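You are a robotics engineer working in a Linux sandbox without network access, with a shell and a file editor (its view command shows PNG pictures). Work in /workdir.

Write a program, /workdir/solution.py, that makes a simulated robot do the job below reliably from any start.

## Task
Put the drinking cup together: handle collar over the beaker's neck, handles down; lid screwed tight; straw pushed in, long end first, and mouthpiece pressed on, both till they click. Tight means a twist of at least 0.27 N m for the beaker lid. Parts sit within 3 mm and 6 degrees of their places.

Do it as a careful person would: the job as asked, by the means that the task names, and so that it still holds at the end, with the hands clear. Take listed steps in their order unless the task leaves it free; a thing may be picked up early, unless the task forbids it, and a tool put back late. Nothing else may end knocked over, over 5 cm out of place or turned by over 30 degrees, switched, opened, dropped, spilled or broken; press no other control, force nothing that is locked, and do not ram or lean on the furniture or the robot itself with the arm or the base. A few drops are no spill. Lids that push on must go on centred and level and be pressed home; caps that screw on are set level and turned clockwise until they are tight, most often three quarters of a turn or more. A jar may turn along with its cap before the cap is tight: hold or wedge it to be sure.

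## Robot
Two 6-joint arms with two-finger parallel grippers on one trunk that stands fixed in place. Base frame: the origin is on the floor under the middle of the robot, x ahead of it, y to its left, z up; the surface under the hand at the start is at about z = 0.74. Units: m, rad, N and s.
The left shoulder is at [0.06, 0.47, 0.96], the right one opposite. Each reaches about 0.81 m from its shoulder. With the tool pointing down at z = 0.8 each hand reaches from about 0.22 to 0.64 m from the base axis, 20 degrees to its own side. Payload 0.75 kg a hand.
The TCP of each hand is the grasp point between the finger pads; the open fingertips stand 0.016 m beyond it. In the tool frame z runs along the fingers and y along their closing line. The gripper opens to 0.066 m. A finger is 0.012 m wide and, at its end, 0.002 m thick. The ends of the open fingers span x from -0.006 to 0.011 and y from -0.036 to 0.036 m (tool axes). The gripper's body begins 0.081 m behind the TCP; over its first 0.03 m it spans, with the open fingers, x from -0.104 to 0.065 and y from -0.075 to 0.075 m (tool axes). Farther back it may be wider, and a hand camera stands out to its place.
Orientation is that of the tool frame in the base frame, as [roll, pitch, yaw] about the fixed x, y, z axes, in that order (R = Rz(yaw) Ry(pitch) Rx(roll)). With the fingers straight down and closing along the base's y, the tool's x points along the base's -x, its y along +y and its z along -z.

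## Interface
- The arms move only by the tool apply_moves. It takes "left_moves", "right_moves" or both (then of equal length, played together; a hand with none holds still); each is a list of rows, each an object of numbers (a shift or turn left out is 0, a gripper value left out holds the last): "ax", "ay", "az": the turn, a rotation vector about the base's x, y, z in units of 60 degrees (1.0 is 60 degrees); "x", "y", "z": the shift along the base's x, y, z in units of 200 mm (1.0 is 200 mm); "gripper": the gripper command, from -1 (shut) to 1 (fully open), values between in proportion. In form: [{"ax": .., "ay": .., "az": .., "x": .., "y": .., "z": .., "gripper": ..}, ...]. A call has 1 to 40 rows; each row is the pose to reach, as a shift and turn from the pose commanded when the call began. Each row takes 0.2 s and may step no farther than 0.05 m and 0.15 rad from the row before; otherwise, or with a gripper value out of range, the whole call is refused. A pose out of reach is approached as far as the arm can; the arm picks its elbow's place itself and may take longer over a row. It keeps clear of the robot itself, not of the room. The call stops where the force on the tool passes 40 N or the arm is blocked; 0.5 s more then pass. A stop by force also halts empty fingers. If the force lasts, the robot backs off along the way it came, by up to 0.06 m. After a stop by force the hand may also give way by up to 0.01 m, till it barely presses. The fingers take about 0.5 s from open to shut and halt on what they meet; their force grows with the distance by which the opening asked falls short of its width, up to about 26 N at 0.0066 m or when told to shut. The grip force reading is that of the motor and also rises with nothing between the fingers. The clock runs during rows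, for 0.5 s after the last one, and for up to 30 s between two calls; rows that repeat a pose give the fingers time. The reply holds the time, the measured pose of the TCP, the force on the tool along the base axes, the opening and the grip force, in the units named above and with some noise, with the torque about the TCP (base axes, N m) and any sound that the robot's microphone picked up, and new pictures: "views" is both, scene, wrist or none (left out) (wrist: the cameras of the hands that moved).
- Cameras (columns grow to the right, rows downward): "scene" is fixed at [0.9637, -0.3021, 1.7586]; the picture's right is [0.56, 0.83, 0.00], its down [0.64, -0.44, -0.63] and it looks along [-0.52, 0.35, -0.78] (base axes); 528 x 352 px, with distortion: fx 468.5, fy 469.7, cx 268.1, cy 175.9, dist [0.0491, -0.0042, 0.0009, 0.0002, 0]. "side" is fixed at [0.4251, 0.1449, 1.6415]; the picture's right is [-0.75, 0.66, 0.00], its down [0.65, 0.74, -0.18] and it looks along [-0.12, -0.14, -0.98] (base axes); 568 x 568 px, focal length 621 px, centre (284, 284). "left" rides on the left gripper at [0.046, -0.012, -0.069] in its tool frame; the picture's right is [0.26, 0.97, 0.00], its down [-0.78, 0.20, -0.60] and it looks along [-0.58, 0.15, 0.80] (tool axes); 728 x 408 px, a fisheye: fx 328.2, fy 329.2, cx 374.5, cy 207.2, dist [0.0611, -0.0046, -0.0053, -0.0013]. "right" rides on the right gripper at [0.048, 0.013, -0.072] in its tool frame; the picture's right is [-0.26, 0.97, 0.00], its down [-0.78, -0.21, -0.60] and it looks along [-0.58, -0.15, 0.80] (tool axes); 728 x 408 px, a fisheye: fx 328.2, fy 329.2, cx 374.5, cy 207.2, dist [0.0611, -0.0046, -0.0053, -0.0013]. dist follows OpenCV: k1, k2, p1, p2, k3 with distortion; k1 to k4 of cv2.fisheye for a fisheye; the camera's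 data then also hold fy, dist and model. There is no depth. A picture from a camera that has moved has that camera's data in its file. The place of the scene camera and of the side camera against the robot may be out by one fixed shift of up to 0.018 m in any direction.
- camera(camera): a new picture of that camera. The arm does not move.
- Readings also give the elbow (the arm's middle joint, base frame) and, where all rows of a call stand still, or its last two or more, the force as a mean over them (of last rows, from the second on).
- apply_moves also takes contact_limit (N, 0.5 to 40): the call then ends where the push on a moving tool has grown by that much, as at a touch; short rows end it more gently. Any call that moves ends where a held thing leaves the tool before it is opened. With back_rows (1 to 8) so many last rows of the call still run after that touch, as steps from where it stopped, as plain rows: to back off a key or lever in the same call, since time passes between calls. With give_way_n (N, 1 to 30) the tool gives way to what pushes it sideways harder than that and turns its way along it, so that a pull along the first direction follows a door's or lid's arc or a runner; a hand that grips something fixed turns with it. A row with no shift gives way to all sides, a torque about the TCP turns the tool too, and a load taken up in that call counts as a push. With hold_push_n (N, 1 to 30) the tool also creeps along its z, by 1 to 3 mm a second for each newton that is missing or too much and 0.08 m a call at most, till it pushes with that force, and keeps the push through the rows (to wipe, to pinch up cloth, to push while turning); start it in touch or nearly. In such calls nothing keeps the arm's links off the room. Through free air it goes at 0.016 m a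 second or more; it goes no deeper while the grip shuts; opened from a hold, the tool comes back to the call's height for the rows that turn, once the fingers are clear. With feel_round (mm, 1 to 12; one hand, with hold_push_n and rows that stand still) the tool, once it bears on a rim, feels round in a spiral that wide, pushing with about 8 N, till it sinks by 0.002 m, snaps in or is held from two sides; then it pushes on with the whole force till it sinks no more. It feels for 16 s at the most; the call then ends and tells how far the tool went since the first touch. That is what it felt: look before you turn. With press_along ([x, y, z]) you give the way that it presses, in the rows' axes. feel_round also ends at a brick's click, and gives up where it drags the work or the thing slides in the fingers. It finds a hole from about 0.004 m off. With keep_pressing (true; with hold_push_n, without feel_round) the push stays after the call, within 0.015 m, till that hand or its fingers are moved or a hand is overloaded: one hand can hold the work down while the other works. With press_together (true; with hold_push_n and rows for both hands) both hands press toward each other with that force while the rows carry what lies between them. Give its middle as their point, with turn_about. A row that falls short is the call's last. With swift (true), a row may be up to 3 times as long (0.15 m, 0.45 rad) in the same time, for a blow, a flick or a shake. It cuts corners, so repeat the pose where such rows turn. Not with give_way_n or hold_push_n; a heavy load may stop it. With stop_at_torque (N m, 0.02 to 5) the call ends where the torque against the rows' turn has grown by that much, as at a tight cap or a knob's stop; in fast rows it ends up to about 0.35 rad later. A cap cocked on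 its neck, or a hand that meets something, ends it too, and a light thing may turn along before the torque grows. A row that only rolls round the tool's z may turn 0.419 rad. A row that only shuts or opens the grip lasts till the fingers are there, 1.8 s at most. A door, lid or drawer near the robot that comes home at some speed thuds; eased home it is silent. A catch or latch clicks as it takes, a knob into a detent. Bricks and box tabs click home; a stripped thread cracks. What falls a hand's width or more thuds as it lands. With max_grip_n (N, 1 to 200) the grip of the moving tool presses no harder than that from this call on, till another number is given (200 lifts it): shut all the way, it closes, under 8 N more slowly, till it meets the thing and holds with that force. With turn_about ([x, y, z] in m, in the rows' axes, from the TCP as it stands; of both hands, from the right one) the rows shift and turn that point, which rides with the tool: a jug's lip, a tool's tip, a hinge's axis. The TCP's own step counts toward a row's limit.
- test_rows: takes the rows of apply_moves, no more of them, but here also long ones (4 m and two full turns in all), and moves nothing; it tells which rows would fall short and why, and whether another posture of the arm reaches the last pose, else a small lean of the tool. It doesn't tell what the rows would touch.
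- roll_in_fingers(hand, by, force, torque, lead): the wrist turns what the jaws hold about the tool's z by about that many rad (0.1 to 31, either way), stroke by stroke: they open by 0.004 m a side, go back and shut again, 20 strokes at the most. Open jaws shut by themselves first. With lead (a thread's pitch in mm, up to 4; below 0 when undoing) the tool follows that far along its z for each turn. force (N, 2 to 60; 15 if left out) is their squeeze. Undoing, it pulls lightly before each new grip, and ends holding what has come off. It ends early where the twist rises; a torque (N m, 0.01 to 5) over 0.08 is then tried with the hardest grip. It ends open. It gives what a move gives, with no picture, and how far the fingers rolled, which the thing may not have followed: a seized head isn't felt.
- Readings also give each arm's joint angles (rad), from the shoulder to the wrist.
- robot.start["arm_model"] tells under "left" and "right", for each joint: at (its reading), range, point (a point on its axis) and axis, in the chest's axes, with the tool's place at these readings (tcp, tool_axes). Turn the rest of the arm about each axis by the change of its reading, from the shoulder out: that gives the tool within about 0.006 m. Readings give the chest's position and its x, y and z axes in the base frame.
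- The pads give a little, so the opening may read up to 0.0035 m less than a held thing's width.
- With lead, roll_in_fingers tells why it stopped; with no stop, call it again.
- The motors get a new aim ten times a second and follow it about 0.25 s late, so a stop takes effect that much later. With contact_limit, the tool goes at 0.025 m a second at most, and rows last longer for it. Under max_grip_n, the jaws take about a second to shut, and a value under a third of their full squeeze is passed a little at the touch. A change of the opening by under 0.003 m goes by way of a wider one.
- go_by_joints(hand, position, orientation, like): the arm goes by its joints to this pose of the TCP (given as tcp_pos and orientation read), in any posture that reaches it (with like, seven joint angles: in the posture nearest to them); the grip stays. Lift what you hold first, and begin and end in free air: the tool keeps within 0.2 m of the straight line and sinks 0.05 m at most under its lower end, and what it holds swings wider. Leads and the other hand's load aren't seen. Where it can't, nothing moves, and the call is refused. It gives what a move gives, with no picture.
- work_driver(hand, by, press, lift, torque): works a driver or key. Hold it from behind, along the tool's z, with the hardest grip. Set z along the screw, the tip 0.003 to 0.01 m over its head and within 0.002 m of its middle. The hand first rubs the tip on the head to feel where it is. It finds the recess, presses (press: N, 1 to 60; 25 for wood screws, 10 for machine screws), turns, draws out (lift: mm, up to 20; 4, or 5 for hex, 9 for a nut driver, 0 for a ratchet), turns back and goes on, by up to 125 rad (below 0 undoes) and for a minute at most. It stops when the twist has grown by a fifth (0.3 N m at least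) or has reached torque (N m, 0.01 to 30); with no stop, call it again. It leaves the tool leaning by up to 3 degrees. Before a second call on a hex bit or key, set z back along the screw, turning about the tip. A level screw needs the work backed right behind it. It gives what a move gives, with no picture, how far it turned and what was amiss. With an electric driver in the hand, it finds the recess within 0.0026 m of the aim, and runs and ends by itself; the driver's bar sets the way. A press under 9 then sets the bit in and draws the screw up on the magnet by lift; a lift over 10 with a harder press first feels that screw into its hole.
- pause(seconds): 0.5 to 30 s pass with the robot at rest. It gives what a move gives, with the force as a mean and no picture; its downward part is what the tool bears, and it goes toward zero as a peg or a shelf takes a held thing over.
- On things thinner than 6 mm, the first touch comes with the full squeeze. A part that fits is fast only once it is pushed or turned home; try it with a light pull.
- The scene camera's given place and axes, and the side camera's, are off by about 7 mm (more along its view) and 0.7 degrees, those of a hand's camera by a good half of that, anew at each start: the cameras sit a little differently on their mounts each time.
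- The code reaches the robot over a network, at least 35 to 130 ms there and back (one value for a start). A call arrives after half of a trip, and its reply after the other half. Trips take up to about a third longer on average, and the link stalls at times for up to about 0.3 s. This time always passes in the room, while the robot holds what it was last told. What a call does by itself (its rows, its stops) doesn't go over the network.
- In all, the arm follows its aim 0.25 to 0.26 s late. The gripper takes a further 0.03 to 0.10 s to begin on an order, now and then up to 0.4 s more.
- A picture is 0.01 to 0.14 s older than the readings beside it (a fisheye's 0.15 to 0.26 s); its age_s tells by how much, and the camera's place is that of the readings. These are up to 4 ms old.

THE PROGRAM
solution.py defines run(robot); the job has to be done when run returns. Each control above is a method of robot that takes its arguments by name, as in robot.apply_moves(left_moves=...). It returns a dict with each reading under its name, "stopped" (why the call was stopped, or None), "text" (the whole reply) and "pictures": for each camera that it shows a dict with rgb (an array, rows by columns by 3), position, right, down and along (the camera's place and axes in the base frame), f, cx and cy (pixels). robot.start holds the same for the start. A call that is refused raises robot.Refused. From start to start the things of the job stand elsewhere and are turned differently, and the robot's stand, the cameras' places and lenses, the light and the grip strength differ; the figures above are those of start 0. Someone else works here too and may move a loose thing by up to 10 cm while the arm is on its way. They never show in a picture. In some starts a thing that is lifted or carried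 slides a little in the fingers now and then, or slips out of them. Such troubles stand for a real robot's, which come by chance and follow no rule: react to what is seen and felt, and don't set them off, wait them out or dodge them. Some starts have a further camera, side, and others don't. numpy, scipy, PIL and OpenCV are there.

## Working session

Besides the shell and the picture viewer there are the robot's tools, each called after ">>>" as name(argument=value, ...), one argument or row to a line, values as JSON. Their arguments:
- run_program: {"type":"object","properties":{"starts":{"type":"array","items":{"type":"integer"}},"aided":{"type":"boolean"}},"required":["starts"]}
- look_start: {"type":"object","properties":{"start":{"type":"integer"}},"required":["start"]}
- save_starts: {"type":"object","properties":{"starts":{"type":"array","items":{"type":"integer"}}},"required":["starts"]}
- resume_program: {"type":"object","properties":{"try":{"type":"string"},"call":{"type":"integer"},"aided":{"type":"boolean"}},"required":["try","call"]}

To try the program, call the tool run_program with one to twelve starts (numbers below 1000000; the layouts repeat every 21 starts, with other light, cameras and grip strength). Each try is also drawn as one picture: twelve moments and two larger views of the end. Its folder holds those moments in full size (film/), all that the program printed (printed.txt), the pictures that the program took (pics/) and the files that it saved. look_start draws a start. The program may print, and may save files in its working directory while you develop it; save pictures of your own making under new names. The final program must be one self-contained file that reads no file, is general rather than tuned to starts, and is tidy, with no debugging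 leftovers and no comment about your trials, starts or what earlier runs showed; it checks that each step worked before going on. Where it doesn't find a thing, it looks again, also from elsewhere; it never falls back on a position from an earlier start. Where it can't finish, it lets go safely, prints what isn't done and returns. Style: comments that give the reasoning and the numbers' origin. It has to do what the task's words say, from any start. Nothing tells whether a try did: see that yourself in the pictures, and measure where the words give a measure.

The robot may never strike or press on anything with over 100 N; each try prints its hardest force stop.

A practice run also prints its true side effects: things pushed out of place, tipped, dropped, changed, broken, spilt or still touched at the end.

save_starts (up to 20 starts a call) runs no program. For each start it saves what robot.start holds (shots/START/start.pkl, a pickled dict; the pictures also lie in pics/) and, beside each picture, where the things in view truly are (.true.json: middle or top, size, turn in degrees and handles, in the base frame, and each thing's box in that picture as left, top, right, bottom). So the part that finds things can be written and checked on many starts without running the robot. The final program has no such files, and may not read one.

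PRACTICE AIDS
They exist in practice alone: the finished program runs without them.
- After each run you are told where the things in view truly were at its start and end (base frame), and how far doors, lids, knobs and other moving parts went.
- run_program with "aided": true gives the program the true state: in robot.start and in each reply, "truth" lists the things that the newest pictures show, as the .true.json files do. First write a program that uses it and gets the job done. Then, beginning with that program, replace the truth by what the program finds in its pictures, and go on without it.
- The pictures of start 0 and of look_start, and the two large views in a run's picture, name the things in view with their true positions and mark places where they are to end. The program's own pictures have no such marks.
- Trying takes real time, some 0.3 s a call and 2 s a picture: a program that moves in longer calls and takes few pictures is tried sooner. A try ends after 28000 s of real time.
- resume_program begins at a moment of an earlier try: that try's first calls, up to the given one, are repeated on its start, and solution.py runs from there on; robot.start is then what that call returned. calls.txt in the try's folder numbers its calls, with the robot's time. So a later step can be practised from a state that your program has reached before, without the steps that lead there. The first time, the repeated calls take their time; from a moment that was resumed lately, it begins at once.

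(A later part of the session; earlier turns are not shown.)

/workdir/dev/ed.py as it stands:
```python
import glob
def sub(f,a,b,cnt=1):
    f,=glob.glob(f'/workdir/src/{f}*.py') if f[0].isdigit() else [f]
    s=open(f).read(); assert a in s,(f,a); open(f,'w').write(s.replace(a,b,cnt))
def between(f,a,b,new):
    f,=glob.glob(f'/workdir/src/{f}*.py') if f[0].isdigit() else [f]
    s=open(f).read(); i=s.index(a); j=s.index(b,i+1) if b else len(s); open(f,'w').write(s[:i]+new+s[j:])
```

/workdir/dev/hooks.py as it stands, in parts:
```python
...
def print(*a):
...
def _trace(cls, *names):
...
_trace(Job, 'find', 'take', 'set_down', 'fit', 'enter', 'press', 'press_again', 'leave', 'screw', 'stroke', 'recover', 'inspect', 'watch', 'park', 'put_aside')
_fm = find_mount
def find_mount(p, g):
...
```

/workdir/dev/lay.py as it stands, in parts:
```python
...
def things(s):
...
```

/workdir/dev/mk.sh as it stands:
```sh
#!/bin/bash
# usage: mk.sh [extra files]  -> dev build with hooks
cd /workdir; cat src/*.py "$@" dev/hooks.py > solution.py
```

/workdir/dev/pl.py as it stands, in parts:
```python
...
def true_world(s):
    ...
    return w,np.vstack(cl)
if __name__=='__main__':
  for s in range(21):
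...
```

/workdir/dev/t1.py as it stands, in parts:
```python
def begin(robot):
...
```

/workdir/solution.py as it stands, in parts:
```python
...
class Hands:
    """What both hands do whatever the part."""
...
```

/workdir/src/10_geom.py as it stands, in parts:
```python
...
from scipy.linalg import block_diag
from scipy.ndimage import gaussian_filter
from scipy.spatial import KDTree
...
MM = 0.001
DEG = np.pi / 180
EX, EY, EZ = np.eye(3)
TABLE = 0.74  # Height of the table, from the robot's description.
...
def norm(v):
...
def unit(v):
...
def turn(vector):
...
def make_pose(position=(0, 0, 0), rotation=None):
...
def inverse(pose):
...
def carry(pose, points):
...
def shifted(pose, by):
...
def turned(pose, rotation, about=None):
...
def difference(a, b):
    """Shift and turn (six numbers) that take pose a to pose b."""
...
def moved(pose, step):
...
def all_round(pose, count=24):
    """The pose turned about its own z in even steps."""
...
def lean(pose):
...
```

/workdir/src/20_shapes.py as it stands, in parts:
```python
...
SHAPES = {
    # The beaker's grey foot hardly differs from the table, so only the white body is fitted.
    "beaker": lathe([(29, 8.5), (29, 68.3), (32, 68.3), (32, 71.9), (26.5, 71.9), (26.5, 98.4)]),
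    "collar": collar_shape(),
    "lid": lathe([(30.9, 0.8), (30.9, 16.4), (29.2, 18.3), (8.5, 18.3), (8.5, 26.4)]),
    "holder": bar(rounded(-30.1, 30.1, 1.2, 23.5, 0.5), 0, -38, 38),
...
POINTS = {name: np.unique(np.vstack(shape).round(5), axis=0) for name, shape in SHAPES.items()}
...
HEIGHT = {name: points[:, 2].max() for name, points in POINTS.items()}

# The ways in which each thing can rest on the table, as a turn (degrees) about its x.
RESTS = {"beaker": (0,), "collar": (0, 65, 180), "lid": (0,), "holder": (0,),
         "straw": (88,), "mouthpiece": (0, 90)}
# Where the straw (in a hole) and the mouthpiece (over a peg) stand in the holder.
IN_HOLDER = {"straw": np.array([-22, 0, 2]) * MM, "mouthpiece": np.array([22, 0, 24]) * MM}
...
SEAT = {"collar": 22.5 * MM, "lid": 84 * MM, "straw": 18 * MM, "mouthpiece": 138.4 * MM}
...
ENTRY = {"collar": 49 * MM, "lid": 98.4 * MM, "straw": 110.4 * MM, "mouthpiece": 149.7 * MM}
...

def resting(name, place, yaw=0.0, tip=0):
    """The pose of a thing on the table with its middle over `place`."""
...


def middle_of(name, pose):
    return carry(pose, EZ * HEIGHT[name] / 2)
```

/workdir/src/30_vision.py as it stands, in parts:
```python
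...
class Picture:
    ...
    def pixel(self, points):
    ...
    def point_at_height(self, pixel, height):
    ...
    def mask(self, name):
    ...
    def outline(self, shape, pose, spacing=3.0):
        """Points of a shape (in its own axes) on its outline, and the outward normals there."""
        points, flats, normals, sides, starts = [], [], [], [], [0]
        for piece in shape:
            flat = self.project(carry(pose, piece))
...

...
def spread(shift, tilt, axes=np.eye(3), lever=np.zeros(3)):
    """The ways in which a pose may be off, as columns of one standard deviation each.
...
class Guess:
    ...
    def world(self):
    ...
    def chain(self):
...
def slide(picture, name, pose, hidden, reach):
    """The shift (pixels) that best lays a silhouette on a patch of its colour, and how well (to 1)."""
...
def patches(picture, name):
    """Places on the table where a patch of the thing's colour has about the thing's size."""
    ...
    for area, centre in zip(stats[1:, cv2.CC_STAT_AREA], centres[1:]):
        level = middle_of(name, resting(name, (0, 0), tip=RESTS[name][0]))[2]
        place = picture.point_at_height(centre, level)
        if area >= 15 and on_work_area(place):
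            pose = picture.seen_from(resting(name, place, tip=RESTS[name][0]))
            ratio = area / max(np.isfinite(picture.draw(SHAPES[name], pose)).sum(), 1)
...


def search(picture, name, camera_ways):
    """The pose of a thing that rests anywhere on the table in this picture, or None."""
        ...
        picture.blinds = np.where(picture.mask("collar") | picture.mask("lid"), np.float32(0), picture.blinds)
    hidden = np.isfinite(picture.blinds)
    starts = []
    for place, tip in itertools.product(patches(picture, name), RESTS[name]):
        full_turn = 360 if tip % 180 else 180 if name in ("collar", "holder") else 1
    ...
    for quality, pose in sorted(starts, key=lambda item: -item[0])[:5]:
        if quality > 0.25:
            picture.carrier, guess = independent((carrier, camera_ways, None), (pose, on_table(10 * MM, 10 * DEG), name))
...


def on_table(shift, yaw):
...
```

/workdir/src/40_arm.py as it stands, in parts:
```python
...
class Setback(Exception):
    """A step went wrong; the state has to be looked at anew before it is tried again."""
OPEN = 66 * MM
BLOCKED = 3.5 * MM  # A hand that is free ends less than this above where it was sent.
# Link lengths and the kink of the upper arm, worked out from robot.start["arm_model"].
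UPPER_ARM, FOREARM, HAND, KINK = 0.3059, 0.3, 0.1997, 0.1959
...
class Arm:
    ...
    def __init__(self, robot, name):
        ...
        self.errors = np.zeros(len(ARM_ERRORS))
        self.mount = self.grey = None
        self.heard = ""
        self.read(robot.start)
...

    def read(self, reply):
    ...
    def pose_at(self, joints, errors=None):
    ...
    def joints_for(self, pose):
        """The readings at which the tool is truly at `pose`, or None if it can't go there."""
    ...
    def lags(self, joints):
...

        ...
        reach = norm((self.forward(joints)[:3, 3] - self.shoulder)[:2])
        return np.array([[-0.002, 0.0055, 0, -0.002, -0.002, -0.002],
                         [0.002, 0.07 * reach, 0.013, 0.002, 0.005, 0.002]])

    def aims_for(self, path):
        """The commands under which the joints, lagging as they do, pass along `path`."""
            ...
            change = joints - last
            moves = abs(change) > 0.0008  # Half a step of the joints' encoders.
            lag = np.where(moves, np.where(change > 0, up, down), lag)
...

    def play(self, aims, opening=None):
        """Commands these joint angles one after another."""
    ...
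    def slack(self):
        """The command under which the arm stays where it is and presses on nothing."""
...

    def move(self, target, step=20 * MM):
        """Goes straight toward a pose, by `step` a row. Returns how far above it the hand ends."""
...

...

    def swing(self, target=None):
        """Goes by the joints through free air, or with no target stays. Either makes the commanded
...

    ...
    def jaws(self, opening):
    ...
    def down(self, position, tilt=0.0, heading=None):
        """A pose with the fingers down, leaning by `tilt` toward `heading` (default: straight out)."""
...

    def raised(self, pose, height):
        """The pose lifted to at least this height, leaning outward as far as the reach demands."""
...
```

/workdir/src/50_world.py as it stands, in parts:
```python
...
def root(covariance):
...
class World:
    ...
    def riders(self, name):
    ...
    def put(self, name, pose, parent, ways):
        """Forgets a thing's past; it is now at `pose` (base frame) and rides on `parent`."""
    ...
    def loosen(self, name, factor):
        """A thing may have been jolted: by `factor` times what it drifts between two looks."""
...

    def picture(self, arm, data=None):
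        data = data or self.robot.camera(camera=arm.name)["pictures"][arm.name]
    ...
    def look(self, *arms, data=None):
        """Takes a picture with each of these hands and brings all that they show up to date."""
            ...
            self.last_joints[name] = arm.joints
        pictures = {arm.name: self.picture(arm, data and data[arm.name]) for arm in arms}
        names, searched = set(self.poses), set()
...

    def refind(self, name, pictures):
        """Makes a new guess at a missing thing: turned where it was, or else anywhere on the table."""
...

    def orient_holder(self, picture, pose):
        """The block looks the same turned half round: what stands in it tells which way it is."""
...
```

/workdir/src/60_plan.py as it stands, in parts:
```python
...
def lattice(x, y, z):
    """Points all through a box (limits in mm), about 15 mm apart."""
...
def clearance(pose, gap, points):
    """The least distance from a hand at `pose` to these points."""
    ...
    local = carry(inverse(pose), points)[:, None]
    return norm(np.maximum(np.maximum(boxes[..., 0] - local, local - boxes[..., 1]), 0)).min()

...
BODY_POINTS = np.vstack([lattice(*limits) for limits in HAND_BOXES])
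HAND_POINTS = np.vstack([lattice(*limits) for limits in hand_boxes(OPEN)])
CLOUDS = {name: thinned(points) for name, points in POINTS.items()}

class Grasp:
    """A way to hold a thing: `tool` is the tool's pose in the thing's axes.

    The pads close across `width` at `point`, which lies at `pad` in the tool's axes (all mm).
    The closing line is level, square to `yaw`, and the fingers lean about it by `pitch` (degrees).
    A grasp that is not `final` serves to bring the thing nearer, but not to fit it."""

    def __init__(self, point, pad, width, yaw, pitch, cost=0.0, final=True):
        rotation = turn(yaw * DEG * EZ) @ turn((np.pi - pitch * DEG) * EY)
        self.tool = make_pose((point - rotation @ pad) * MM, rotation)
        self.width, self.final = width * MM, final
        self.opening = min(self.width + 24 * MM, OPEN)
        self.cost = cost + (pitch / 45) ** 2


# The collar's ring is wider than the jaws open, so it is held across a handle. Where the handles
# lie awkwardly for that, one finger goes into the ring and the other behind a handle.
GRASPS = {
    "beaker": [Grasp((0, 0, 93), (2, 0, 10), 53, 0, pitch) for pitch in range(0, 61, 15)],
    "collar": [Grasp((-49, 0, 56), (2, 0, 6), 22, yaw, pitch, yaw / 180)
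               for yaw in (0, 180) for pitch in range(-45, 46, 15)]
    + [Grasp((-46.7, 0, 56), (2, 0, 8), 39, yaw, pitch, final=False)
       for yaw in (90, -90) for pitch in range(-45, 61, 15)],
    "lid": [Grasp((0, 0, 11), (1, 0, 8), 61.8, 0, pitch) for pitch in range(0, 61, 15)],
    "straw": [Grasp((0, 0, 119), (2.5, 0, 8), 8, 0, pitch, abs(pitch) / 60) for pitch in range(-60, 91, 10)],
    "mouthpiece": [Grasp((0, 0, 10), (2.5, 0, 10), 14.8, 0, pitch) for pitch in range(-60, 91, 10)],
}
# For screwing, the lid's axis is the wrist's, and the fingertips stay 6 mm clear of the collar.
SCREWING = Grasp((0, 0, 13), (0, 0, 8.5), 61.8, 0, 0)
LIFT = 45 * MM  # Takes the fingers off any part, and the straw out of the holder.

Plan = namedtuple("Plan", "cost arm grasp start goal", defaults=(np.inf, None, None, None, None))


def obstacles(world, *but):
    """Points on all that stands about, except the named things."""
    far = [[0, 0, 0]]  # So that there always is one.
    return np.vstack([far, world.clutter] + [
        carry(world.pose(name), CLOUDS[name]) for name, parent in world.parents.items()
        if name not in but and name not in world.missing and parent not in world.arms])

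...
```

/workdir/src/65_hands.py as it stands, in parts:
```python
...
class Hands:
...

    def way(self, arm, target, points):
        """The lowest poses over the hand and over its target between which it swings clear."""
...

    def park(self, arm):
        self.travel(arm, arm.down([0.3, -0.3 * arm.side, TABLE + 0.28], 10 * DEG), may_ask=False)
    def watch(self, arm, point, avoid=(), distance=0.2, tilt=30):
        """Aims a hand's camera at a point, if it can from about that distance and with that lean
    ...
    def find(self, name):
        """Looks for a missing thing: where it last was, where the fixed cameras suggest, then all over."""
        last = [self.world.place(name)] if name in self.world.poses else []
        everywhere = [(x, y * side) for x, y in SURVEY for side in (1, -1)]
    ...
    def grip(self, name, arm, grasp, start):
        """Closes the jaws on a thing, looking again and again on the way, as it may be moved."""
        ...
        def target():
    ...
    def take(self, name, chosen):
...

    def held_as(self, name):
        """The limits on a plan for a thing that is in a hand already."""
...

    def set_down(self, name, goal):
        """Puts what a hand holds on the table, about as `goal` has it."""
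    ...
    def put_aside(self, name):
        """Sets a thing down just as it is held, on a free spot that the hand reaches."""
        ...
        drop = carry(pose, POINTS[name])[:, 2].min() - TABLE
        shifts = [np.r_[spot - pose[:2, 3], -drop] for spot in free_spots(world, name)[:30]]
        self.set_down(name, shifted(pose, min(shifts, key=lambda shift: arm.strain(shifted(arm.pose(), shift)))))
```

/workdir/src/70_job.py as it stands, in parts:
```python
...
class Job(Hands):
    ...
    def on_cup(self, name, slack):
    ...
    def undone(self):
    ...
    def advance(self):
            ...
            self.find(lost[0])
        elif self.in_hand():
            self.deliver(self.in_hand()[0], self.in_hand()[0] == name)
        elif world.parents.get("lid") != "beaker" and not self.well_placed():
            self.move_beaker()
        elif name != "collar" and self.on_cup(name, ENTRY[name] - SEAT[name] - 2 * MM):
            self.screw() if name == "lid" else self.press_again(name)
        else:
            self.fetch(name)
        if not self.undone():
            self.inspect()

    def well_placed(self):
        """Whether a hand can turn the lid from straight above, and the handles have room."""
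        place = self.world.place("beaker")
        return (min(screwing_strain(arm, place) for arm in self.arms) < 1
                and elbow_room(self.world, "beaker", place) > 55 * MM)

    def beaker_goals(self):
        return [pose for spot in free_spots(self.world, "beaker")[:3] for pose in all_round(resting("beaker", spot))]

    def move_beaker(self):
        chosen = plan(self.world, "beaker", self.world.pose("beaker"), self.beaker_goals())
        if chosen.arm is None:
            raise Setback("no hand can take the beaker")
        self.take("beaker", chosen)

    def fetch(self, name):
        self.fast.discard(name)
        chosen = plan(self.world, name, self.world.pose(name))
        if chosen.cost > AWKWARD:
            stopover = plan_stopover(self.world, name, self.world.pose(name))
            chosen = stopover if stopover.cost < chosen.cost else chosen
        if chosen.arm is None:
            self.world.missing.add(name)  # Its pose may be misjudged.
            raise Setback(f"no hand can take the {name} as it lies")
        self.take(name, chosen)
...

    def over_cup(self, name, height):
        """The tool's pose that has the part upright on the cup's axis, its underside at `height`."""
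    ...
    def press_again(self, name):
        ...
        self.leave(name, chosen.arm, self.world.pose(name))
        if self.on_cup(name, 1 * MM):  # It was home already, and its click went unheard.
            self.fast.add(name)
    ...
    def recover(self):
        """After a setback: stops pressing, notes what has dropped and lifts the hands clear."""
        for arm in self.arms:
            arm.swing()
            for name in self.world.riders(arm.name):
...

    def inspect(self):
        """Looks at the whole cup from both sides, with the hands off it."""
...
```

```bash
cd /workdir && python3 - <<'E'
exec(open('/workdir/dev/ed.py').read())
between('20','# The ways in which each thing can rest','# Where the straw (in a hole)','''# The ways in which each thing can rest on the table, as turns (degrees) about its x and y.
RESTS = {"beaker": [(0, 0)], "collar": [(0, 0), (65, 0), (180, 0), (0, 90)], "lid": [(0, 0), (180, 0), (90, 0)],
         "holder": [(0, 0)], "straw": [(88, 0)], "mouthpiece": [(0, 0), (90, 0)]}
''')
between('20','def resting(','def middle_of','''def resting(name, place, yaw=0.0, tip=None):
    """The pose of a thing on the table with its middle over `place`."""
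    tip = tip or RESTS[name][0]
    rotation = turn(yaw * EZ) @ turn(np.r_[tip, 0] * DEG)
    middle = rotation[:, 2] * HEIGHT[name] / 2
    lowest = (POINTS[name] @ rotation[2]).min() if any(tip) else 0
    return make_pose([place[0] - middle[0], place[1] - middle[1], TABLE - lowest], rotation)


def all_rests(name, place, step):
    """All the ways in which a thing can lie at a place, turned by `step` degrees at a time."""
    for tip in RESTS[name]:
        repeat = 360 if sum(tip) % 180 else 180 if name in ("collar", "holder") else 1
        yield [resting(name, place, yaw * DEG, tip) for yaw in range(0, repeat, step)]


def look_alikes(name, pose):
    """The poses in which a part fills the same space."""
    return all_round(pose, 2 if name == "collar" else 24)


''')
sub('30','resting(name, (0, 0), tip=RESTS[name][0])','resting(name, (0, 0))')
sub('30','resting(name, place, tip=RESTS[name][0])','resting(name, place)')
between('30','    starts = []\n    for place, tip in','        if quality > 0.25:','''    def slid(pose):
        shift, quality = slide(picture, name, pose, hidden, 40)
        middle = middle_of(name, pose)
        return quality, shifted(pose, picture.point_at_height(picture.pixel(middle) + shift, middle[2]) - middle)

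    starts = []
    for place in patches(picture, name):
        for poses in all_rests(name, place, 12):
            middle = middle_of(name, poses[0])
            along_ray = picture.point_at_height(picture.pixel(place), middle[2]) - middle
            starts += sorted((slid(shifted(pose, along_ray)) for pose in poses), key=lambda item: -item[0])[:3]
    fits = []
    for quality, pose in sorted(starts, key=lambda item: -item[0])[:7]:
''')
sub('30','    hidden = np.isfinite(picture.blinds)\n    def slid','    hidden = np.isfinite(picture.blinds)\n\n    def slid')

# arm
sub('40','''        self.mount = self.grey = None
''','''        self.trim = np.zeros((2, 6))  # What this arm's lags differ by from the usual ones.
        self.mount = self.grey = None
''')
sub('40','''        return np.array([[-0.002, 0.0055, 0, -0.002, -0.002, -0.002],
                         [0.002, 0.07 * reach, 0.013, 0.002, 0.005, 0.002]])''','''        return self.trim + [[-0.002, 0.0065, 0.001, -0.002, 0, -0.002],
                            [0.002, 0.066 * reach, 0.013, 0.002, 0.0035, 0.002]]''')
between('40','    def move(self, target','    def swing(','''    def follow(self, poses, step):
        """Goes straight from pose to pose, by `step` a row."""
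        path = []
        for start, end in zip([self.pose()] + poses, poses):
            way = difference(start, end)
            count = int(max(norm(way[:3]), norm(way[3:]) * 0.12) / step) + 1
            path += [self.joints_for(moved(start, way * (i + 1) / count)) for i in range(count)]
        if path[-1] is None:
            raise Setback(f"the {self.name} hand can't reach that far")
        aims = self.aims_for([joints for joints in path if joints is not None])
        # A joint that reverses overshoots if its command jumps across the friction in one row.
        self.play([(self.aim + aims[0]) / 2] + aims)

    def move(self, target, step=20 * MM):
        """Goes straight toward a pose. Returns how far above it the hand ends."""
        self.follow([target], step)
        return self.pose()[2, 3] - target[2, 3]

    def settle(self, target, point=np.zeros(3), tolerance=0.5 * MM, tries=6):
        """Nudges the free hand until `point` (tool axes) is where `target` has it.

        The joints stick and slip by about a millimetre, so this may take a few goes; each one
        teaches their friction a little better. Height matters less than the place sideways."""
        for _ in range(tries):
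            pose, before = self.pose(), self.joints
            miss = carry(target, point) - carry(pose, point)
            askew = norm(difference(pose, target)[3:])
            if norm(miss * [1, 1, 0.35]) < tolerance and askew < 0.8 * DEG:
                return
            goal = shifted(pose, miss) if askew < 0.4 * DEG else target
            if min(self.move(goal, 8 * MM), -miss[2]) > BLOCKED + 2 * MM:
                raise Setback(f"something is in the way of the {self.name} hand")
            wanted = self.joints_for(goal)
            went = np.array([wanted > before + STILL, wanted < before - STILL])
            limit = np.array([2, 8, 6, 2, 4, 2]) * 0.001  # The spread among arms.
            self.trim = np.clip(self.trim + 0.3 * went * (self.joints - wanted), -limit, limit)

''')
sub('40',"abs(change) > 0.0008  # Half a step of the joints' encoders.","abs(change) > STILL")
sub('40','''# Link lengths and the kink''','''STILL = 0.0008  # Half a step of the joints' encoders, rad.
# Link lengths and the kink''')

# world
between('50','    def refind(self','    def orient_holder','''    def likely_poses(self, name):
        """Where a missing thing may be other than on the table, as (pose, parent, reach in pixels)."""
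        parent = self.parents.get(name)
        if parent in self.arms:  # Turned between the pads.
            hand = self.pose(parent)
            return [(turned(self.pose(name), turn(hand[:3, 1] * angle * DEG), carry(hand, 10 * MM * EZ)), parent, 30)
                    for angle in range(-90, 91, 5)]
        poses = []
        if name in IN_HOLDER and "holder" in self.poses:
            poses.append((self.pose("holder") @ make_pose(IN_HOLDER[name]), "holder", 5))
        if name in SEAT and name in self.poses and "beaker" in self.poses:
            seat = shifted(self.pose("beaker"), SEAT[name] * EZ)
            poses += [(pose, "beaker", 12) for pose in (all_round(seat, 60)[:30] if name == "collar" else [seat])]
        return poses

    def refind(self, name, pictures):
        """Makes a new guess at a missing thing: at a likely place, or else anywhere on the table."""
        likely = self.likely_poses(name)
        scores = np.zeros(len(likely))
        for picture in pictures.values():
            others = [picture.mask(other) for other in SHAPES if other != name and other != "holder"]
            hidden = np.isfinite(picture.blinds) | np.any(others, axis=0)
            scores = np.maximum(scores, [slide(picture, name, pose, hidden, reach)[1] for pose, _, reach in likely])
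        if likely and scores.max() > 0.5:
            pose, parent, _ = likely[scores.argmax()]
            self.put(name, pose, parent, spread(2 * MM, 2 * DEG, lever=middle_of(name, np.eye(4))))
            self.loosen(name, 5)
            return True
        if self.parents.get(name) in self.arms and self.arms[self.parents[name]].gap > 3 * MM:
            return False  # The jaws are still on it.
        for picture in pictures.values():
            carrier = picture.carrier
            pose = search(picture, name, root(carrier.ways @ carrier.unknowns.covariance @ carrier.ways.T))
            if pose is not None and name == "holder":
                pose = self.orient_holder(picture, pose)
            if pose is not None:
                self.put(name, pose, None, on_table(20 * MM, 6 * DEG))
                for part, spot in IN_HOLDER.items():
                    if name == "holder" and self.parents.get(part, name) == name:
                        self.put(part, pose @ make_pose(spot), name, spread([0.6 * MM, 0.6 * MM, 0.3 * MM], 1.5 * DEG))
                self.missing -= set(self.riders(name))
                return True
        return False

''')

# plan
between('60','class Grasp:',None,'''class Grasp:
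    """A way to hold a thing: `tool` is the tool's pose in the thing's axes.

    The pads close across `width` at `point`, which lies at `pad` in the tool's axes (all mm).
    The closing line is level, square to `yaw`, and the fingers lean about it by `pitch` (degrees).
    A grasp that is not `final` serves to bring the thing nearer or turn it over, but not to fit it."""

    def __init__(self, point, pad, width, yaw, pitch, final=True):
        rotation = turn(yaw * DEG * EZ) @ turn((np.pi - pitch * DEG) * EY)
        self.tool = make_pose((point - rotation @ pad) * MM, rotation)
        self.width = width * MM
        self.opening = min(self.width + 20 * MM, OPEN)
        # To fit a part, it is best held from above, and so that it lies on the camera's side.
        self.cost = abs(yaw) / 180 + abs(pitch) / 90 if final and abs(pitch) <= 90 else np.inf


ANY_PITCH = range(-165, 181, 15)
# The collar's ring is wider than the jaws open, so it is held across a handle. Where the handles
# lie awkwardly for that, one finger goes into the ring and the other behind a handle.
GRASPS = {
    "beaker": [Grasp((0, 0, 93), (2, 0, 10), 53, 0, pitch) for pitch in range(0, 61, 15)],
    "collar": [Grasp((-49, 0, 56), (2, 0, 6), 22, yaw, pitch) for yaw in (0, 180) for pitch in range(-45, 46, 15)]
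    + [Grasp((-61, 0, height), (2, 0, 7), 22, yaw, pitch, final=False)
       for height in (15, 50) for yaw in (0, 180) for pitch in ANY_PITCH]
    + [Grasp((-46.7, 0, 56), (2, 0, 8), 39, yaw, pitch, final=False) for yaw in (90, -90) for pitch in ANY_PITCH]
    + [Grasp((-61, 0, 30), (2, 0, 8), 10, yaw, pitch, final=False) for yaw in (90, -90) for pitch in ANY_PITCH],
    "lid": [Grasp((0, 0, 11 if abs(pitch) < 90 else 8), (1, 0, 8), 61.8, 0, pitch) for pitch in ANY_PITCH],
    "straw": [Grasp((0, 0, 119), (2.5, 0, 8), 8, 0, pitch) for pitch in range(-90, 91, 10)]
    + [Grasp((0, 0, height), (2.5, 0, 10), 8, 0, pitch, final=False) for height in (30, 70) for pitch in ANY_PITCH],
    "mouthpiece": [Grasp((0, 0, 10), (2.5, 0, 10), 14.8, 0, pitch) for pitch in range(-140, 141, 10)],
}
# Leave out those in which the hand would meet the thing elsewhere than at the pads.
GRASPS = {name: [grasp for grasp in grasps if clearance(grasp.tool, grasp.width + 4 * MM, POINTS[name]) > 1 * MM
                 and clearance(grasp.tool, grasp.opening, POINTS[name]) > 2 * MM] for name, grasps in GRASPS.items()}
# For screwing, the lid's axis is the wrist's, and the fingertips stay 6 mm clear of the collar.
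SCREWING = Grasp((0, 0, 13), (0, 0, 8.5), 61.8, 0, 0)
LIFT = 45 * MM  # Takes the fingers off any part, and the straw out of the holder.
AWKWARD = 6  # A plan that costs more has a joint near its end or under a centimetre of room.
BASE_PLATE = lattice((170, 185), (-500, 500), (740, 790))  # Its front edge, with the arms' own margin.

Plan = namedtuple("Plan", "cost arm grasp start goal fitting")


def obstacles(world, *but):
    """Points on all that stands about, except the named things."""
    return np.vstack([BASE_PLATE, world.clutter] + [
        carry(world.pose(name), CLOUDS[name]) for name, parent in world.parents.items()
        if name not in but and name not in world.missing and not {parent, world.parents.get(parent)} & set(world.arms)])


def tool_for(pose, grasp):
    """The tool's pose on a thing, raised a little if a fingertip would dig into the table."""
    tool = pose @ grasp.tool
    tips = carry(tool, np.array([[-2.3, 0, 15.3], [7.9, 0, 15.3]]) * MM)
    return shifted(tool, max(TABLE + 1 * MM - tips[:, 2].min(), 0) * EZ)


def easiest(arm, grasp, poses, rise, points):
    """Of these poses of a thing, the one in which the arm best holds it and lifts it by `rise`."""
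    now, options = arm.read_pose[:3, :3], []
    for pose in poses:
        upward = pose[2, :3] @ grasp.tool[:3, :3]
        if abs(upward[1]) < 0.3 and upward[2] < 0.1:  # Jaws about level, fingers not pointing up.
            tool = tool_for(pose, grasp)
            options.append((max(arm.strain(tool), arm.strain(shifted(tool, rise * EZ))) + 10 * abs(upward[1])
                            + 1.5 * (1 + upward[2]) + 0.1 * (3 - (now * tool[:3, :3]).sum()), pose, tool))
    best = np.inf, None
    for strain, pose, tool in sorted(options, key=lambda option: option[0]):
        if strain >= best[0]:
            break
        room = min(clearance(tool, grasp.opening, points), clearance(shifted(tool, rise * EZ), grasp.opening, points),
                   carry(tool, BODY_POINTS)[:, 2].min() - TABLE)
        cost = strain + max(2.5 - room / (10 * MM), 0) ** 2
        if room > 3 * MM and cost < best[0]:
            best = cost, pose
    return best


def plan(world, name, fitting=True, held=None):
    """The cheapest way to take a part to its seat on the cup, or to a stopover on the table from
    which that is easier. If not `fitting`, it is only to be put in a better place.

    `held` is the (arm, grasp) if it is in a hand already."""
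    holds = [held] if held else list(itertools.product(world.arms.values(), GRASPS[name]))
    itself, cup = [name] + world.riders(name), ["beaker"] + world.riders("beaker")

    def rate(poses, rise, *ignored):
        points = obstacles(world, *itself, *ignored)
        points = points[norm(points - poses[0][:3, 3]).argsort()[:800]]
        costs, poses = zip(*[easiest(arm, grasp, poses, rise, points) for arm, grasp in holds])
        return np.array(costs), poses

    def roomy(poses, *ignored):
        tree = KDTree(obstacles(world, *itself, *ignored))
        return [pose for pose in poses if tree.query(carry(pose, CLOUDS[name]))[0].min() > 12 * MM]

    def cheapest(costs, goals, fits):
        i = costs.argmin()
        return Plan(costs[i], *holds[i], starts[i], goals[i], fits)

    support = cup if world.parents[name] == "beaker" else [world.parents[name]]
    taking, starts = (0, [None]) if held else rate(look_alikes(name, world.pose(name)), LIFT, *support)
    best, onward = cheapest(np.array([np.inf]), [None], False), None
    seats = roomy(all_round(shifted(world.pose("beaker"), SEAT[name] * EZ)), *cup) if fitting else []
    if seats:
        rise = max(ENTRY[name] - SEAT[name] + 20 * MM, LIFT)
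        costs, goals = rate(seats, rise, *cup)
        best = cheapest(taking + costs + [grasp.cost for _, grasp in holds], goals, True)
        if best.cost < AWKWARD * (2 if held else 1):
            return best
    return best
''')
E
```

```text
(no output)
```

```bash
cd /workdir && python3 - <<'E'
exec(open('/workdir/dev/ed.py').read())
sub('60','local - boxes[..., 1]), 0)).min()','local - boxes[..., 1]), 0)).min(initial=1)')
between('60','def obstacles(world','def tool_for','''def points_of(world, names):
    return np.vstack([np.empty((0, 3))] + [carry(world.pose(name), CLOUDS[name]) for name in names])


def obstacles(world, *but):
    """Points on all that stands about, except the named things."""
    carried = [part for arm in world.arms for name in world.riders(arm) for part in [name] + world.riders(name)]
    standing = [name for name in world.poses if name not in (*but, *carried, *world.missing)]
    return np.vstack([BASE_PLATE, world.clutter, points_of(world, standing)])


''')
between('60','def easiest(arm',None,'''def easiest(arm, grasp, poses, rise, others, support):
    """Of these poses of a thing, the one in which the arm best holds it and lifts it by `rise`.

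    The hand is to keep well away from the points `others`, and just clear of those of the `support`."""
    now, options = arm.read_pose[:3, :3], []
    for pose in poses:
        upward = pose[2, :3] @ grasp.tool[:3, :3]
        if abs(upward[1]) < 0.3 and upward[2] < 0.1:  # Jaws about level, fingers not pointing up.
            tool = tool_for(pose, grasp)
            options.append((max(arm.strain(tool), arm.strain(shifted(tool, rise * EZ))) + 10 * abs(upward[1])
                            + 1.5 * (1 + upward[2]) + 0.1 * (3 - (now * tool[:3, :3]).sum()), pose, tool))
    best = np.inf, None
    for strain, pose, tool in sorted(options, key=lambda option: option[0]):
        if strain >= best[0]:
            break
        room = carry(tool, BODY_POINTS)[:, 2].min() - TABLE
        if room > 3 * MM and clearance(shifted(tool, 4 * MM * EZ), grasp.opening, support) > 3 * MM:
            room = min(room, *[clearance(shifted(tool, up * EZ), grasp.opening, others) for up in (0, rise)])
            cost = strain + max(2.5 - room / (10 * MM), 0) ** 2
            if room > 3 * MM and cost < best[0]:
                best = cost, pose
    return best


def screwing_strain(arm, place):
    return arm.strain(arm.down([place[0], place[1], TABLE + ENTRY["lid"] + 10 * MM + LIFT]))


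def elbow_room(points, place):
    """How far from `place` the table is free. Tall things count as nearer, since the hand reaches
    out over its load."""
    return (norm(points[:, :2] - place[:2]) - 55 * MM * (points[:, 2] > TABLE + 0.14)).min()


def free_spots(world, name):
    """Three places on the table, well apart, that have room for a thing and suit both arms."""
    arms, points = world.arms.values(), obstacles(world, name, *world.riders(name))

    def cost(spot):
        farther_reach = max(norm(spot - arm.shoulder[:2]) for arm in arms)
        return (min(screwing_strain(arm, spot) for arm in arms) + 10 * max(farther_reach - 0.57, 0)
                + 2 * norm(spot - world.place(name)[:2]) + (max(0.1 - elbow_room(points, spot), 0) / 0.02) ** 2)

    spots = []
    for spot in sorted(np.mgrid[0.28:0.47:0.02, -0.2:0.21:0.02].reshape(2, -1).T, key=cost):
        if all(norm(spot - other) > 0.09 for other in spots):
            spots.append(spot)
    return spots[:3]


class Planner:
    """Plans the next move of one thing. Costs are arrays with an entry for each (arm, grasp)."""

    def __init__(self, world, name, held=None):
        self.world, self.name = world, name
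        self.holds = list(itertools.product(world.arms.values(), GRASPS[name]))
        self.cup = [part for part in ["beaker"] + world.riders("beaker") if part != name]
        self.held = held
        if held:  # Then that is the only way to begin.
            self.taking, self.starts = np.r_[np.full(len(self.holds), np.inf), 0], None
            self.holds.append(held)
        else:
            support = {"beaker": self.cup, "holder": ["holder"], None: []}[world.parents[name]]
            self.taking, self.starts = self.rate(look_alikes(name, world.pose(name)), support)

    def others(self, support):
        return obstacles(self.world, self.name, *self.world.riders(self.name), *support)

    def rate(self, poses, support=(), rise=LIFT):
        others = self.others(support)
        others = others[norm(others - poses[0][:3, 3]) < 0.3] if poses else others
        support = points_of(self.world, support)
        costs, poses = zip(*[easiest(arm, grasp, poses, rise, others, support) for arm, grasp in self.holds])
        return np.array(costs), poses

    def roomy(self, poses, support=()):
        tree = KDTree(self.others(support))
        return [pose for pose in poses if tree.query(carry(pose, CLOUDS[self.name]))[0].min() > 12 * MM]

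    def cheapest(self, costs, goals, fitting=False):
        i = (self.taking + costs).argmin()
        return Plan(self.taking[i] + costs[i], *self.holds[i], self.starts and self.starts[i], goals[i], fitting)

    def to_cup(self):
        """Straight to the seat, or if that is awkward, to a stopover from which it is easier."""
        seats = self.roomy(all_round(shifted(self.world.pose("beaker"), SEAT[self.name] * EZ)), self.cup)
        seating, goals = self.rate(seats, self.cup, max(ENTRY[self.name] - SEAT[self.name] + 20 * MM, LIFT))
        seating = seating + [grasp.cost for _, grasp in self.holds]
        direct = self.cheapest(seating, goals, fitting=True)
        if direct.cost < (2 * AWKWARD if self.held else AWKWARD):
            return direct
        return min(direct, self.to_table(seating), key=lambda option: option.cost)

    def to_table(self, seating=0):
        """To a free spot, in the pose from which the thing is best taken on to its seat."""
        options = []
        for rank, spot in enumerate(free_spots(self.world, self.name)):
            for stop in itertools.chain(*all_rests(self.name, spot, 30)):
                costs, goals = self.rate(self.roomy(look_alikes(self.name, stop)))
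                onward = min((costs + seating).min(), 5 * AWKWARD)  # At worst by a further stopover.
                options.append(self.cheapest(costs + onward + rank + lean(stop), goals))
        return min(options, key=lambda option: option.cost)


''')
between('40','    def raised(self',None,'''    def at_height(self, pose, height):
        """The pose brought to this height, leaning outward as far as the reach demands."""
        allowed = min(self.strain(pose), 10)
        pose = shifted(pose, (height - pose[2, 3]) * EZ)
        axis = unit(np.cross(pose[:3, 3] - self.shoulder, EZ))
        leans = [turned(pose, turn(axis * angle * DEG)) for angle in range(0, 50, 5)]
        return leans[np.argmin([max(self.strain(leaning) - allowed, 1) + i / 6 for i, leaning in enumerate(leans)])]

    def lift(self, by):
        self.move(self.at_height(self.pose(), self.pose()[2, 3] + by), 8 * MM)


''')
sub('50','''    def picture(self, arm, data=None):''','''    def note_drops(self):
        """Jaws that have shut on nothing have lost their load."""
        for arm in self.arms.values():
            for name in self.riders(arm.name):
                if arm.gap < 3 * MM:
                    self.put(name, resting(name, self.place(name)), None, on_table(10 * MM, 5 * DEG))
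                    self.missing.add(name)

    def picture(self, arm, data=None):''')
sub('50','''        pictures = {arm.name: self.picture''','''        self.note_drops()
        pictures = {arm.name: self.picture''')
sub('50',''' in self.arms and self.arms[self.parents[name]].gap > 3 * MM:''',''' in self.arms:''')
between('65','    def way(self','    def park(','''    def way(self, arm, target):
        """Poses that lead to the target over all that stands between. A load is carried no higher
        than it has to be, so that it falls little if it slips."""
        world, start, end = self.world, arm.pose(), arm.joints_for(target)
        if end is None:
            raise Setback(f"the {arm.name} hand can't reach that far")
        points = obstacles(world)
        tree = KDTree(points)
        carried = [part for name in world.riders(arm.name) for part in [name] + world.riders(name)]
        load = np.vstack([15 * MM * EZ, carry(inverse(start), points_of(world, carried))])

        def lowest(pose, floor):
            for height in np.arange(floor, max(floor + 0.1, TABLE + 0.4), 15 * MM):
                there = arm.at_height(pose, height)
                near = points[norm(points - there[:3, 3]) < 0.28]
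                # The arm strays by a centimetre on its way, and things are known to about another.
                if min(clearance(there, arm.gap, near), tree.query(carry(there, load))[0].min(),
                       carry(there, np.vstack([load, BODY_POINTS]))[:, 2].min() - TABLE) > 25 * MM:
                    return height
            raise Setback(f"the {arm.name} hand finds no clear way")

        count = int(max(norm((target - start)[:2, 3]) / (25 * MM), abs(end - arm.joints).max() / 0.2)) + 2
        poses = [arm.pose_at(joints) for joints in np.linspace(arm.joints, end, count)]
        floors = np.linspace(start[2, 3], target[2, 3], count)
        needed = maximum_filter([lowest(pose, floors.min() if carried else floor) for pose, floor in zip(poses, floors)], 3)
        heights = np.minimum(np.maximum.accumulate(needed), np.maximum.accumulate(needed[::-1])[::-1])
        return [arm.at_height(*pair) for pair in zip(poses, heights)] + [target]

    def travel(self, arm, target, may_ask=True):
        """Goes to a pose; the other hand makes way if it has to."""
        other = self.other(arm)
        other_hand = carry(other.pose(), HAND_POINTS)
        way = self.way(arm, target)
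        swept = way + [shifted(pose, -0.1 * EZ) for pose in way]  # Where its load hangs, or it goes next.
        if may_ask and min(clearance(pose, OPEN, other_hand) for pose in swept) < 35 * MM:
            self.park(other)
        arm.follow(way, 35 * MM)

''')
sub('10','import gaussian_filter','import gaussian_filter, maximum_filter')
sub('65','''        last = [self.world.place(name)]''','''        holding = self.world.arms.get(self.world.parents.get(name))
        if holding:  # The jaws are on it, but how it lies in them isn't known.
            self.watch(self.other(holding), holding.pose()[:3, 3], [holding.pose()])
            self.world.look(*self.arms)
            if name in self.world.missing and self.world.parents[name]:
                self.put_aside(name)
            return
        last = [self.world.place(name)]''')
between('65','    def held_as(','    def set_down(','''    def planner(self, name):
        arm = self.world.arms.get(self.world.parents[name])
        if arm is None:
            return Planner(self.world, name)
        grasp = copy.copy(self.grasp)
        grasp.tool = inverse(self.world.poses[name])
        return Planner(self.world, name, (arm, grasp))

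    def let_go(self, arm):
        arm.play([arm.slack()])
        arm.jaws(self.grasp.opening)
        arm.lift(LIFT - 5 * MM)

''')
sub('65','free_spots(world, name)[:30]','free_spots(world, name)')
sub('70','''AWKWARD = 6  # A plan that costs more has a joint near its end or under a centimetre of room.
''','')
between('70','        elif self.in_hand():','    def over_cup(','''        elif self.in_hand():
            self.handle(self.in_hand()[0], to_cup=self.in_hand()[0] == name)
        elif world.parents.get("lid") != "beaker" and not self.well_placed():
            self.handle("beaker", to_cup=False)
        elif name != "collar" and self.on_cup(name, ENTRY[name] - SEAT[name] - 2 * MM):
            self.screw() if name == "lid" else self.press_again(name)
        else:
            self.handle(name, to_cup=True)
        if not self.undone():
            self.inspect()

    def well_placed(self):
        """Whether a hand can turn the lid from straight above, and the handles have room."""
        place = self.world.place("beaker")
        return (min(screwing_strain(arm, place) for arm in self.arms) < 1
                and elbow_room(obstacles(self.world, "beaker", *SEAT), place) > 55 * MM)

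    def handle(self, name, to_cup):
        """Takes a thing up, or if it is in a hand, brings it where it is to go."""
        planner = self.planner(name)
        plan = planner.to_cup() if to_cup else planner.to_table()
        if planner.held is None and plan.cost == np.inf:
            self.world.missing.add(name)  # Its pose may be misjudged.
            raise Setback(f"no hand can take the {name} as it lies")
        if planner.held is None:
            self.fast.discard(name)
            self.take(name, plan)
        elif plan.cost == np.inf:
            self.put_aside(name)
        elif plan.fitting:
            self.fit(name, plan.arm, plan.goal)
        else:
            self.set_down(name, plan.goal)

''')
between('70','        chosen = plan(self.world, name, self.world.pose(name))\n        if chosen.arm is None:\n            raise Setback(f"no hand can press','        if self.on_cup(name, 1 * MM)','''        plan = self.planner(name).to_cup()
        if plan.cost == np.inf or not plan.fitting:
            raise Setback(f"no hand can press the {name} home")
        self.grip(name, plan.arm, plan.grasp, plan.start)
        plan.arm.heard = ""
        self.press(name, plan.arm)
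        self.leave(name, plan.arm, self.world.pose(name))
''')
between('70','        for arm in self.arms:\n            arm.swing()','    def inspect(','''        self.world.note_drops()
        for arm in self.arms:
            self.attempt(arm.swing)
            if not self.world.riders(arm.name) and arm.reply[arm.name + "_grip_force"] > 3:
                arm.jaws(min(arm.gap + 24 * MM, OPEN))
            if arm.pose()[2, 3] < TABLE + 0.16:
                arm.lift(30 * MM)

''')
sub('/workdir/dev/hooks.py',"_fm = find_mount","""_trace(Planner, 'to_table')
_fm = find_mount""")
s=open('/workdir/dev/pl.py').read(); s=s[:s.index("if __name__")]+'''
def show(p): return f'{p.cost:.1f}'+(f' {p.arm.name[0]} p{180-lean(p.grasp.tool)/DEG:.0f} w{p.grasp.width*1e3:.0f}'+('' if p.fitting else f' STOP{lean(p.goal)/DEG:.0f}') if p.cost<np.inf else '')
if __name__=='__main__':
  for s in range(21):
    w,w.clutter=true_world(s); t0=time.time(); place=w.place('beaker')
    o=f'{s:2d} st{min(screwing_strain(a,place) for a in w.arms.values()):.1f} room{elbow_room(obstacles(w,"beaker",*SEAT),place)*1e3:.0f}'
    for n in SEAT:
        p=Planner(w,n).to_cup(); o+=f' | {n[:3]} '+show(p)
        w.put(n,p.goal if p.fitting else shifted(w.pose('beaker'),SEAT[n]*EZ),'beaker',on_table(0,0))
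    print(o,f'{time.time()-t0:.1f}s')
'''
open('/workdir/dev/pl.py','w').write(s)
E
OMP_NUM_THREADS=1 python3 dev/pl.py
```

```text
 0 st0.0 room139 | col 0.0 l p0 w22 | lid 0.2 l p0 w62 | str 0.8 r p30 w8 | mou 1.0 r p20 w15 2.2s
 1 st0.1 room88 | col 0.5 l p15 w22 | lid 0.4 l p15 w62 | str 0.3 r p10 w8 | mou 0.2 r p10 w15 2.5s
 2 st0.0 room91 | col 0.9 l p30 w22 | lid 0.6 l p15 w62 | str 0.2 l p10 w8 | mou 0.4 l p20 w15 2.0s
 3 st0.0 room90 | col 0.6 l p15 w22 | lid 0.3 l p15 w62 | str 0.0 l p0 w8 | mou 0.2 l p10 w15 2.5s
 4 st0.0 room136 | col 1.3 l p30 w22 | lid 0.3 l p15 w62 | str 1.3 r p40 w8 | mou 1.2 r p30 w15 2.0s
 5 st0.0 room108 | col 1.8 r p30 w22 | lid 1.0 l p15 w62 | str 0.0 r p0 w8 | mou 0.0 r p0 w15 2.3s
 6 st0.0 room80 | col 1.9 l p30 w22 | lid 0.0 l p0 w62 | str 0.2 l p10 w8 | mou 0.4 l p20 w15 2.9s
 7 st0.0 room96 | col 3.5 l p15 w22 | lid 0.4 l p15 w62 | str 0.3 l p10 w8 | mou 0.2 l p10 w15 3.2s
 8 st3.5 room94 | col 0.4 l p15 w22 | lid 0.4 l p15 w62 | str 0.8 l p30 w8 | mou 0.9 r p30 w15 2.2s
 9 st0.0 room78 | col 0.8 l p30 w22 | lid 0.0 l p0 w62 | str 0.3 l p10 w8 | mou 0.2 l p10 w15 2.6s
10 st0.0 room93 | col 0.0 l p0 w22 | lid 0.1 l p0 w62 | str 0.4 r p20 w8 | mou 0.2 r p10 w15 2.8s
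11 st2.5 room166 | col 1.0 l p30 w22 | lid 0.3 l p15 w62 | str 0.5 l p20 w8 | mou 0.5 l p20 w15 2.4s
12 st0.1 room107 | col 1.0 l p15 w39 STOP0 | lid 0.4 l p0 w62 | str 0.7 r p20 w8 | mou 0.8 r p20 w15 13.1s
13 st0.0 room95 | col 0.3 l p15 w22 | lid 1.0 l p30 w62 | str 0.9 l p30 w8 | mou 0.8 l p30 w15 2.2s
14 st0.3 room126 | col 0.5 l p15 w22 | lid 0.3 l p15 w62 | str 0.8 l p30 w8 | mou 0.8 r p20 w15 2.4s
15 st0.0 room111 | col 2.0 l p45 w22 | lid 0.0 l p0 w62 | str 0.4 r p20 w8 | mou 0.3 r p10 w15 2.6s
16 st0.0 room88 | col 0.4 l p15 w22 | lid 0.3 l p15 w62 | str 0.4 r p20 w8 | mou 0.3 r p10 w15 2.1s
17 st0.0 room112 | col 0.4 l p15 w22 | lid 0.0 l p0 w62 | str 0.0 l p0 w8 | mou 0.0 l p0 w15 2.6s
18 st2.2 room74 | col 4.1 l p30 w22 | lid 0.9 r p30 w62 | str 0.5 r p20 w8 | mou 0.6 r p10 w15 2.0s
19 st0.0 room63 | col 1.2 l p0 w22 | lid 0.5 l p15 w62 | str 0.3 r p10 w8 | mou 0.2 r p10 w15 2.4s
20 stinf room112 | col 2.1 l p45 w22 | lid 0.5 l p15 w62 | str 0.6 l p20 w8 | mou 0.5 l p20 w15 2.2s
```

```bash
cd /workdir && dev/mk.sh && python3 -m pyflakes solution.py 2>/dev/null | head; cat > /tmp/w.py <<'E'
exec(open('/workdir/dev/pl.py').read().split('if __name__')[0])
np.set_printoptions(precision=2,suppress=True,linewidth=200)
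for s in (7,15):
    w,w.clutter=true_world(s); h=Hands(w.robot); h.world=w; h.arms=list(w.arms.values())
    p=Planner(w,'collar').to_cup(); a=p.arm; t0=time.time()
    t=shifted(tool_for(p.start,p.grasp),LIFT*EZ); print([int((x[2,3]-TABLE)*1e3) for x in h.way(a,t)],time.time()-t0)
    a.joints=a.joints_for(tool_for(p.start,p.grasp)); a.read_pose=a.pose(); a.gap=.021; w.put('collar',w.pose('collar'),a.name,spread(0,0)); a.joints=a.joints_for(t); h.grasp=p.grasp
    p=h.planner('collar').to_cup(); t=shifted(p.goal@inverse(w.poses['collar']),.0465*EZ); t0=time.time(); way=h.way(a,t)
    print([int((x[2,3]-TABLE)*1e3) for x in way],time.time()-t0,a.joints,a.joints_for(t))
E
OMP_NUM_THREADS=1 python3 /tmp/w.py
```

```text
[318, 318, 302, 285, 269, 253, 237, 220, 204, 188, 172, 156, 139, 123, 107] 0.045920610427856445
[107, 107, 107, 107, 122, 137, 152, 167, 167, 167, 131] 0.050776004791259766 [ 0.48  1.09  0.51  0.05  1.29 -0.19] [ 0.84  0.81  0.97 -0.04  1.11  0.14]
[331, 331, 312, 293, 275, 256, 237, 219, 200, 181, 162, 144, 125, 106] 0.03799152374267578
[121, 136, 136, 136, 136, 181, 196, 196, 196, 196, 196, 181, 130] 0.11234807968139648 [ 0.89  1.02  0.82 -0.82  1.14  1.52] [ 1.36  0.82  1.13 -0.78  1.42  1.96]
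```

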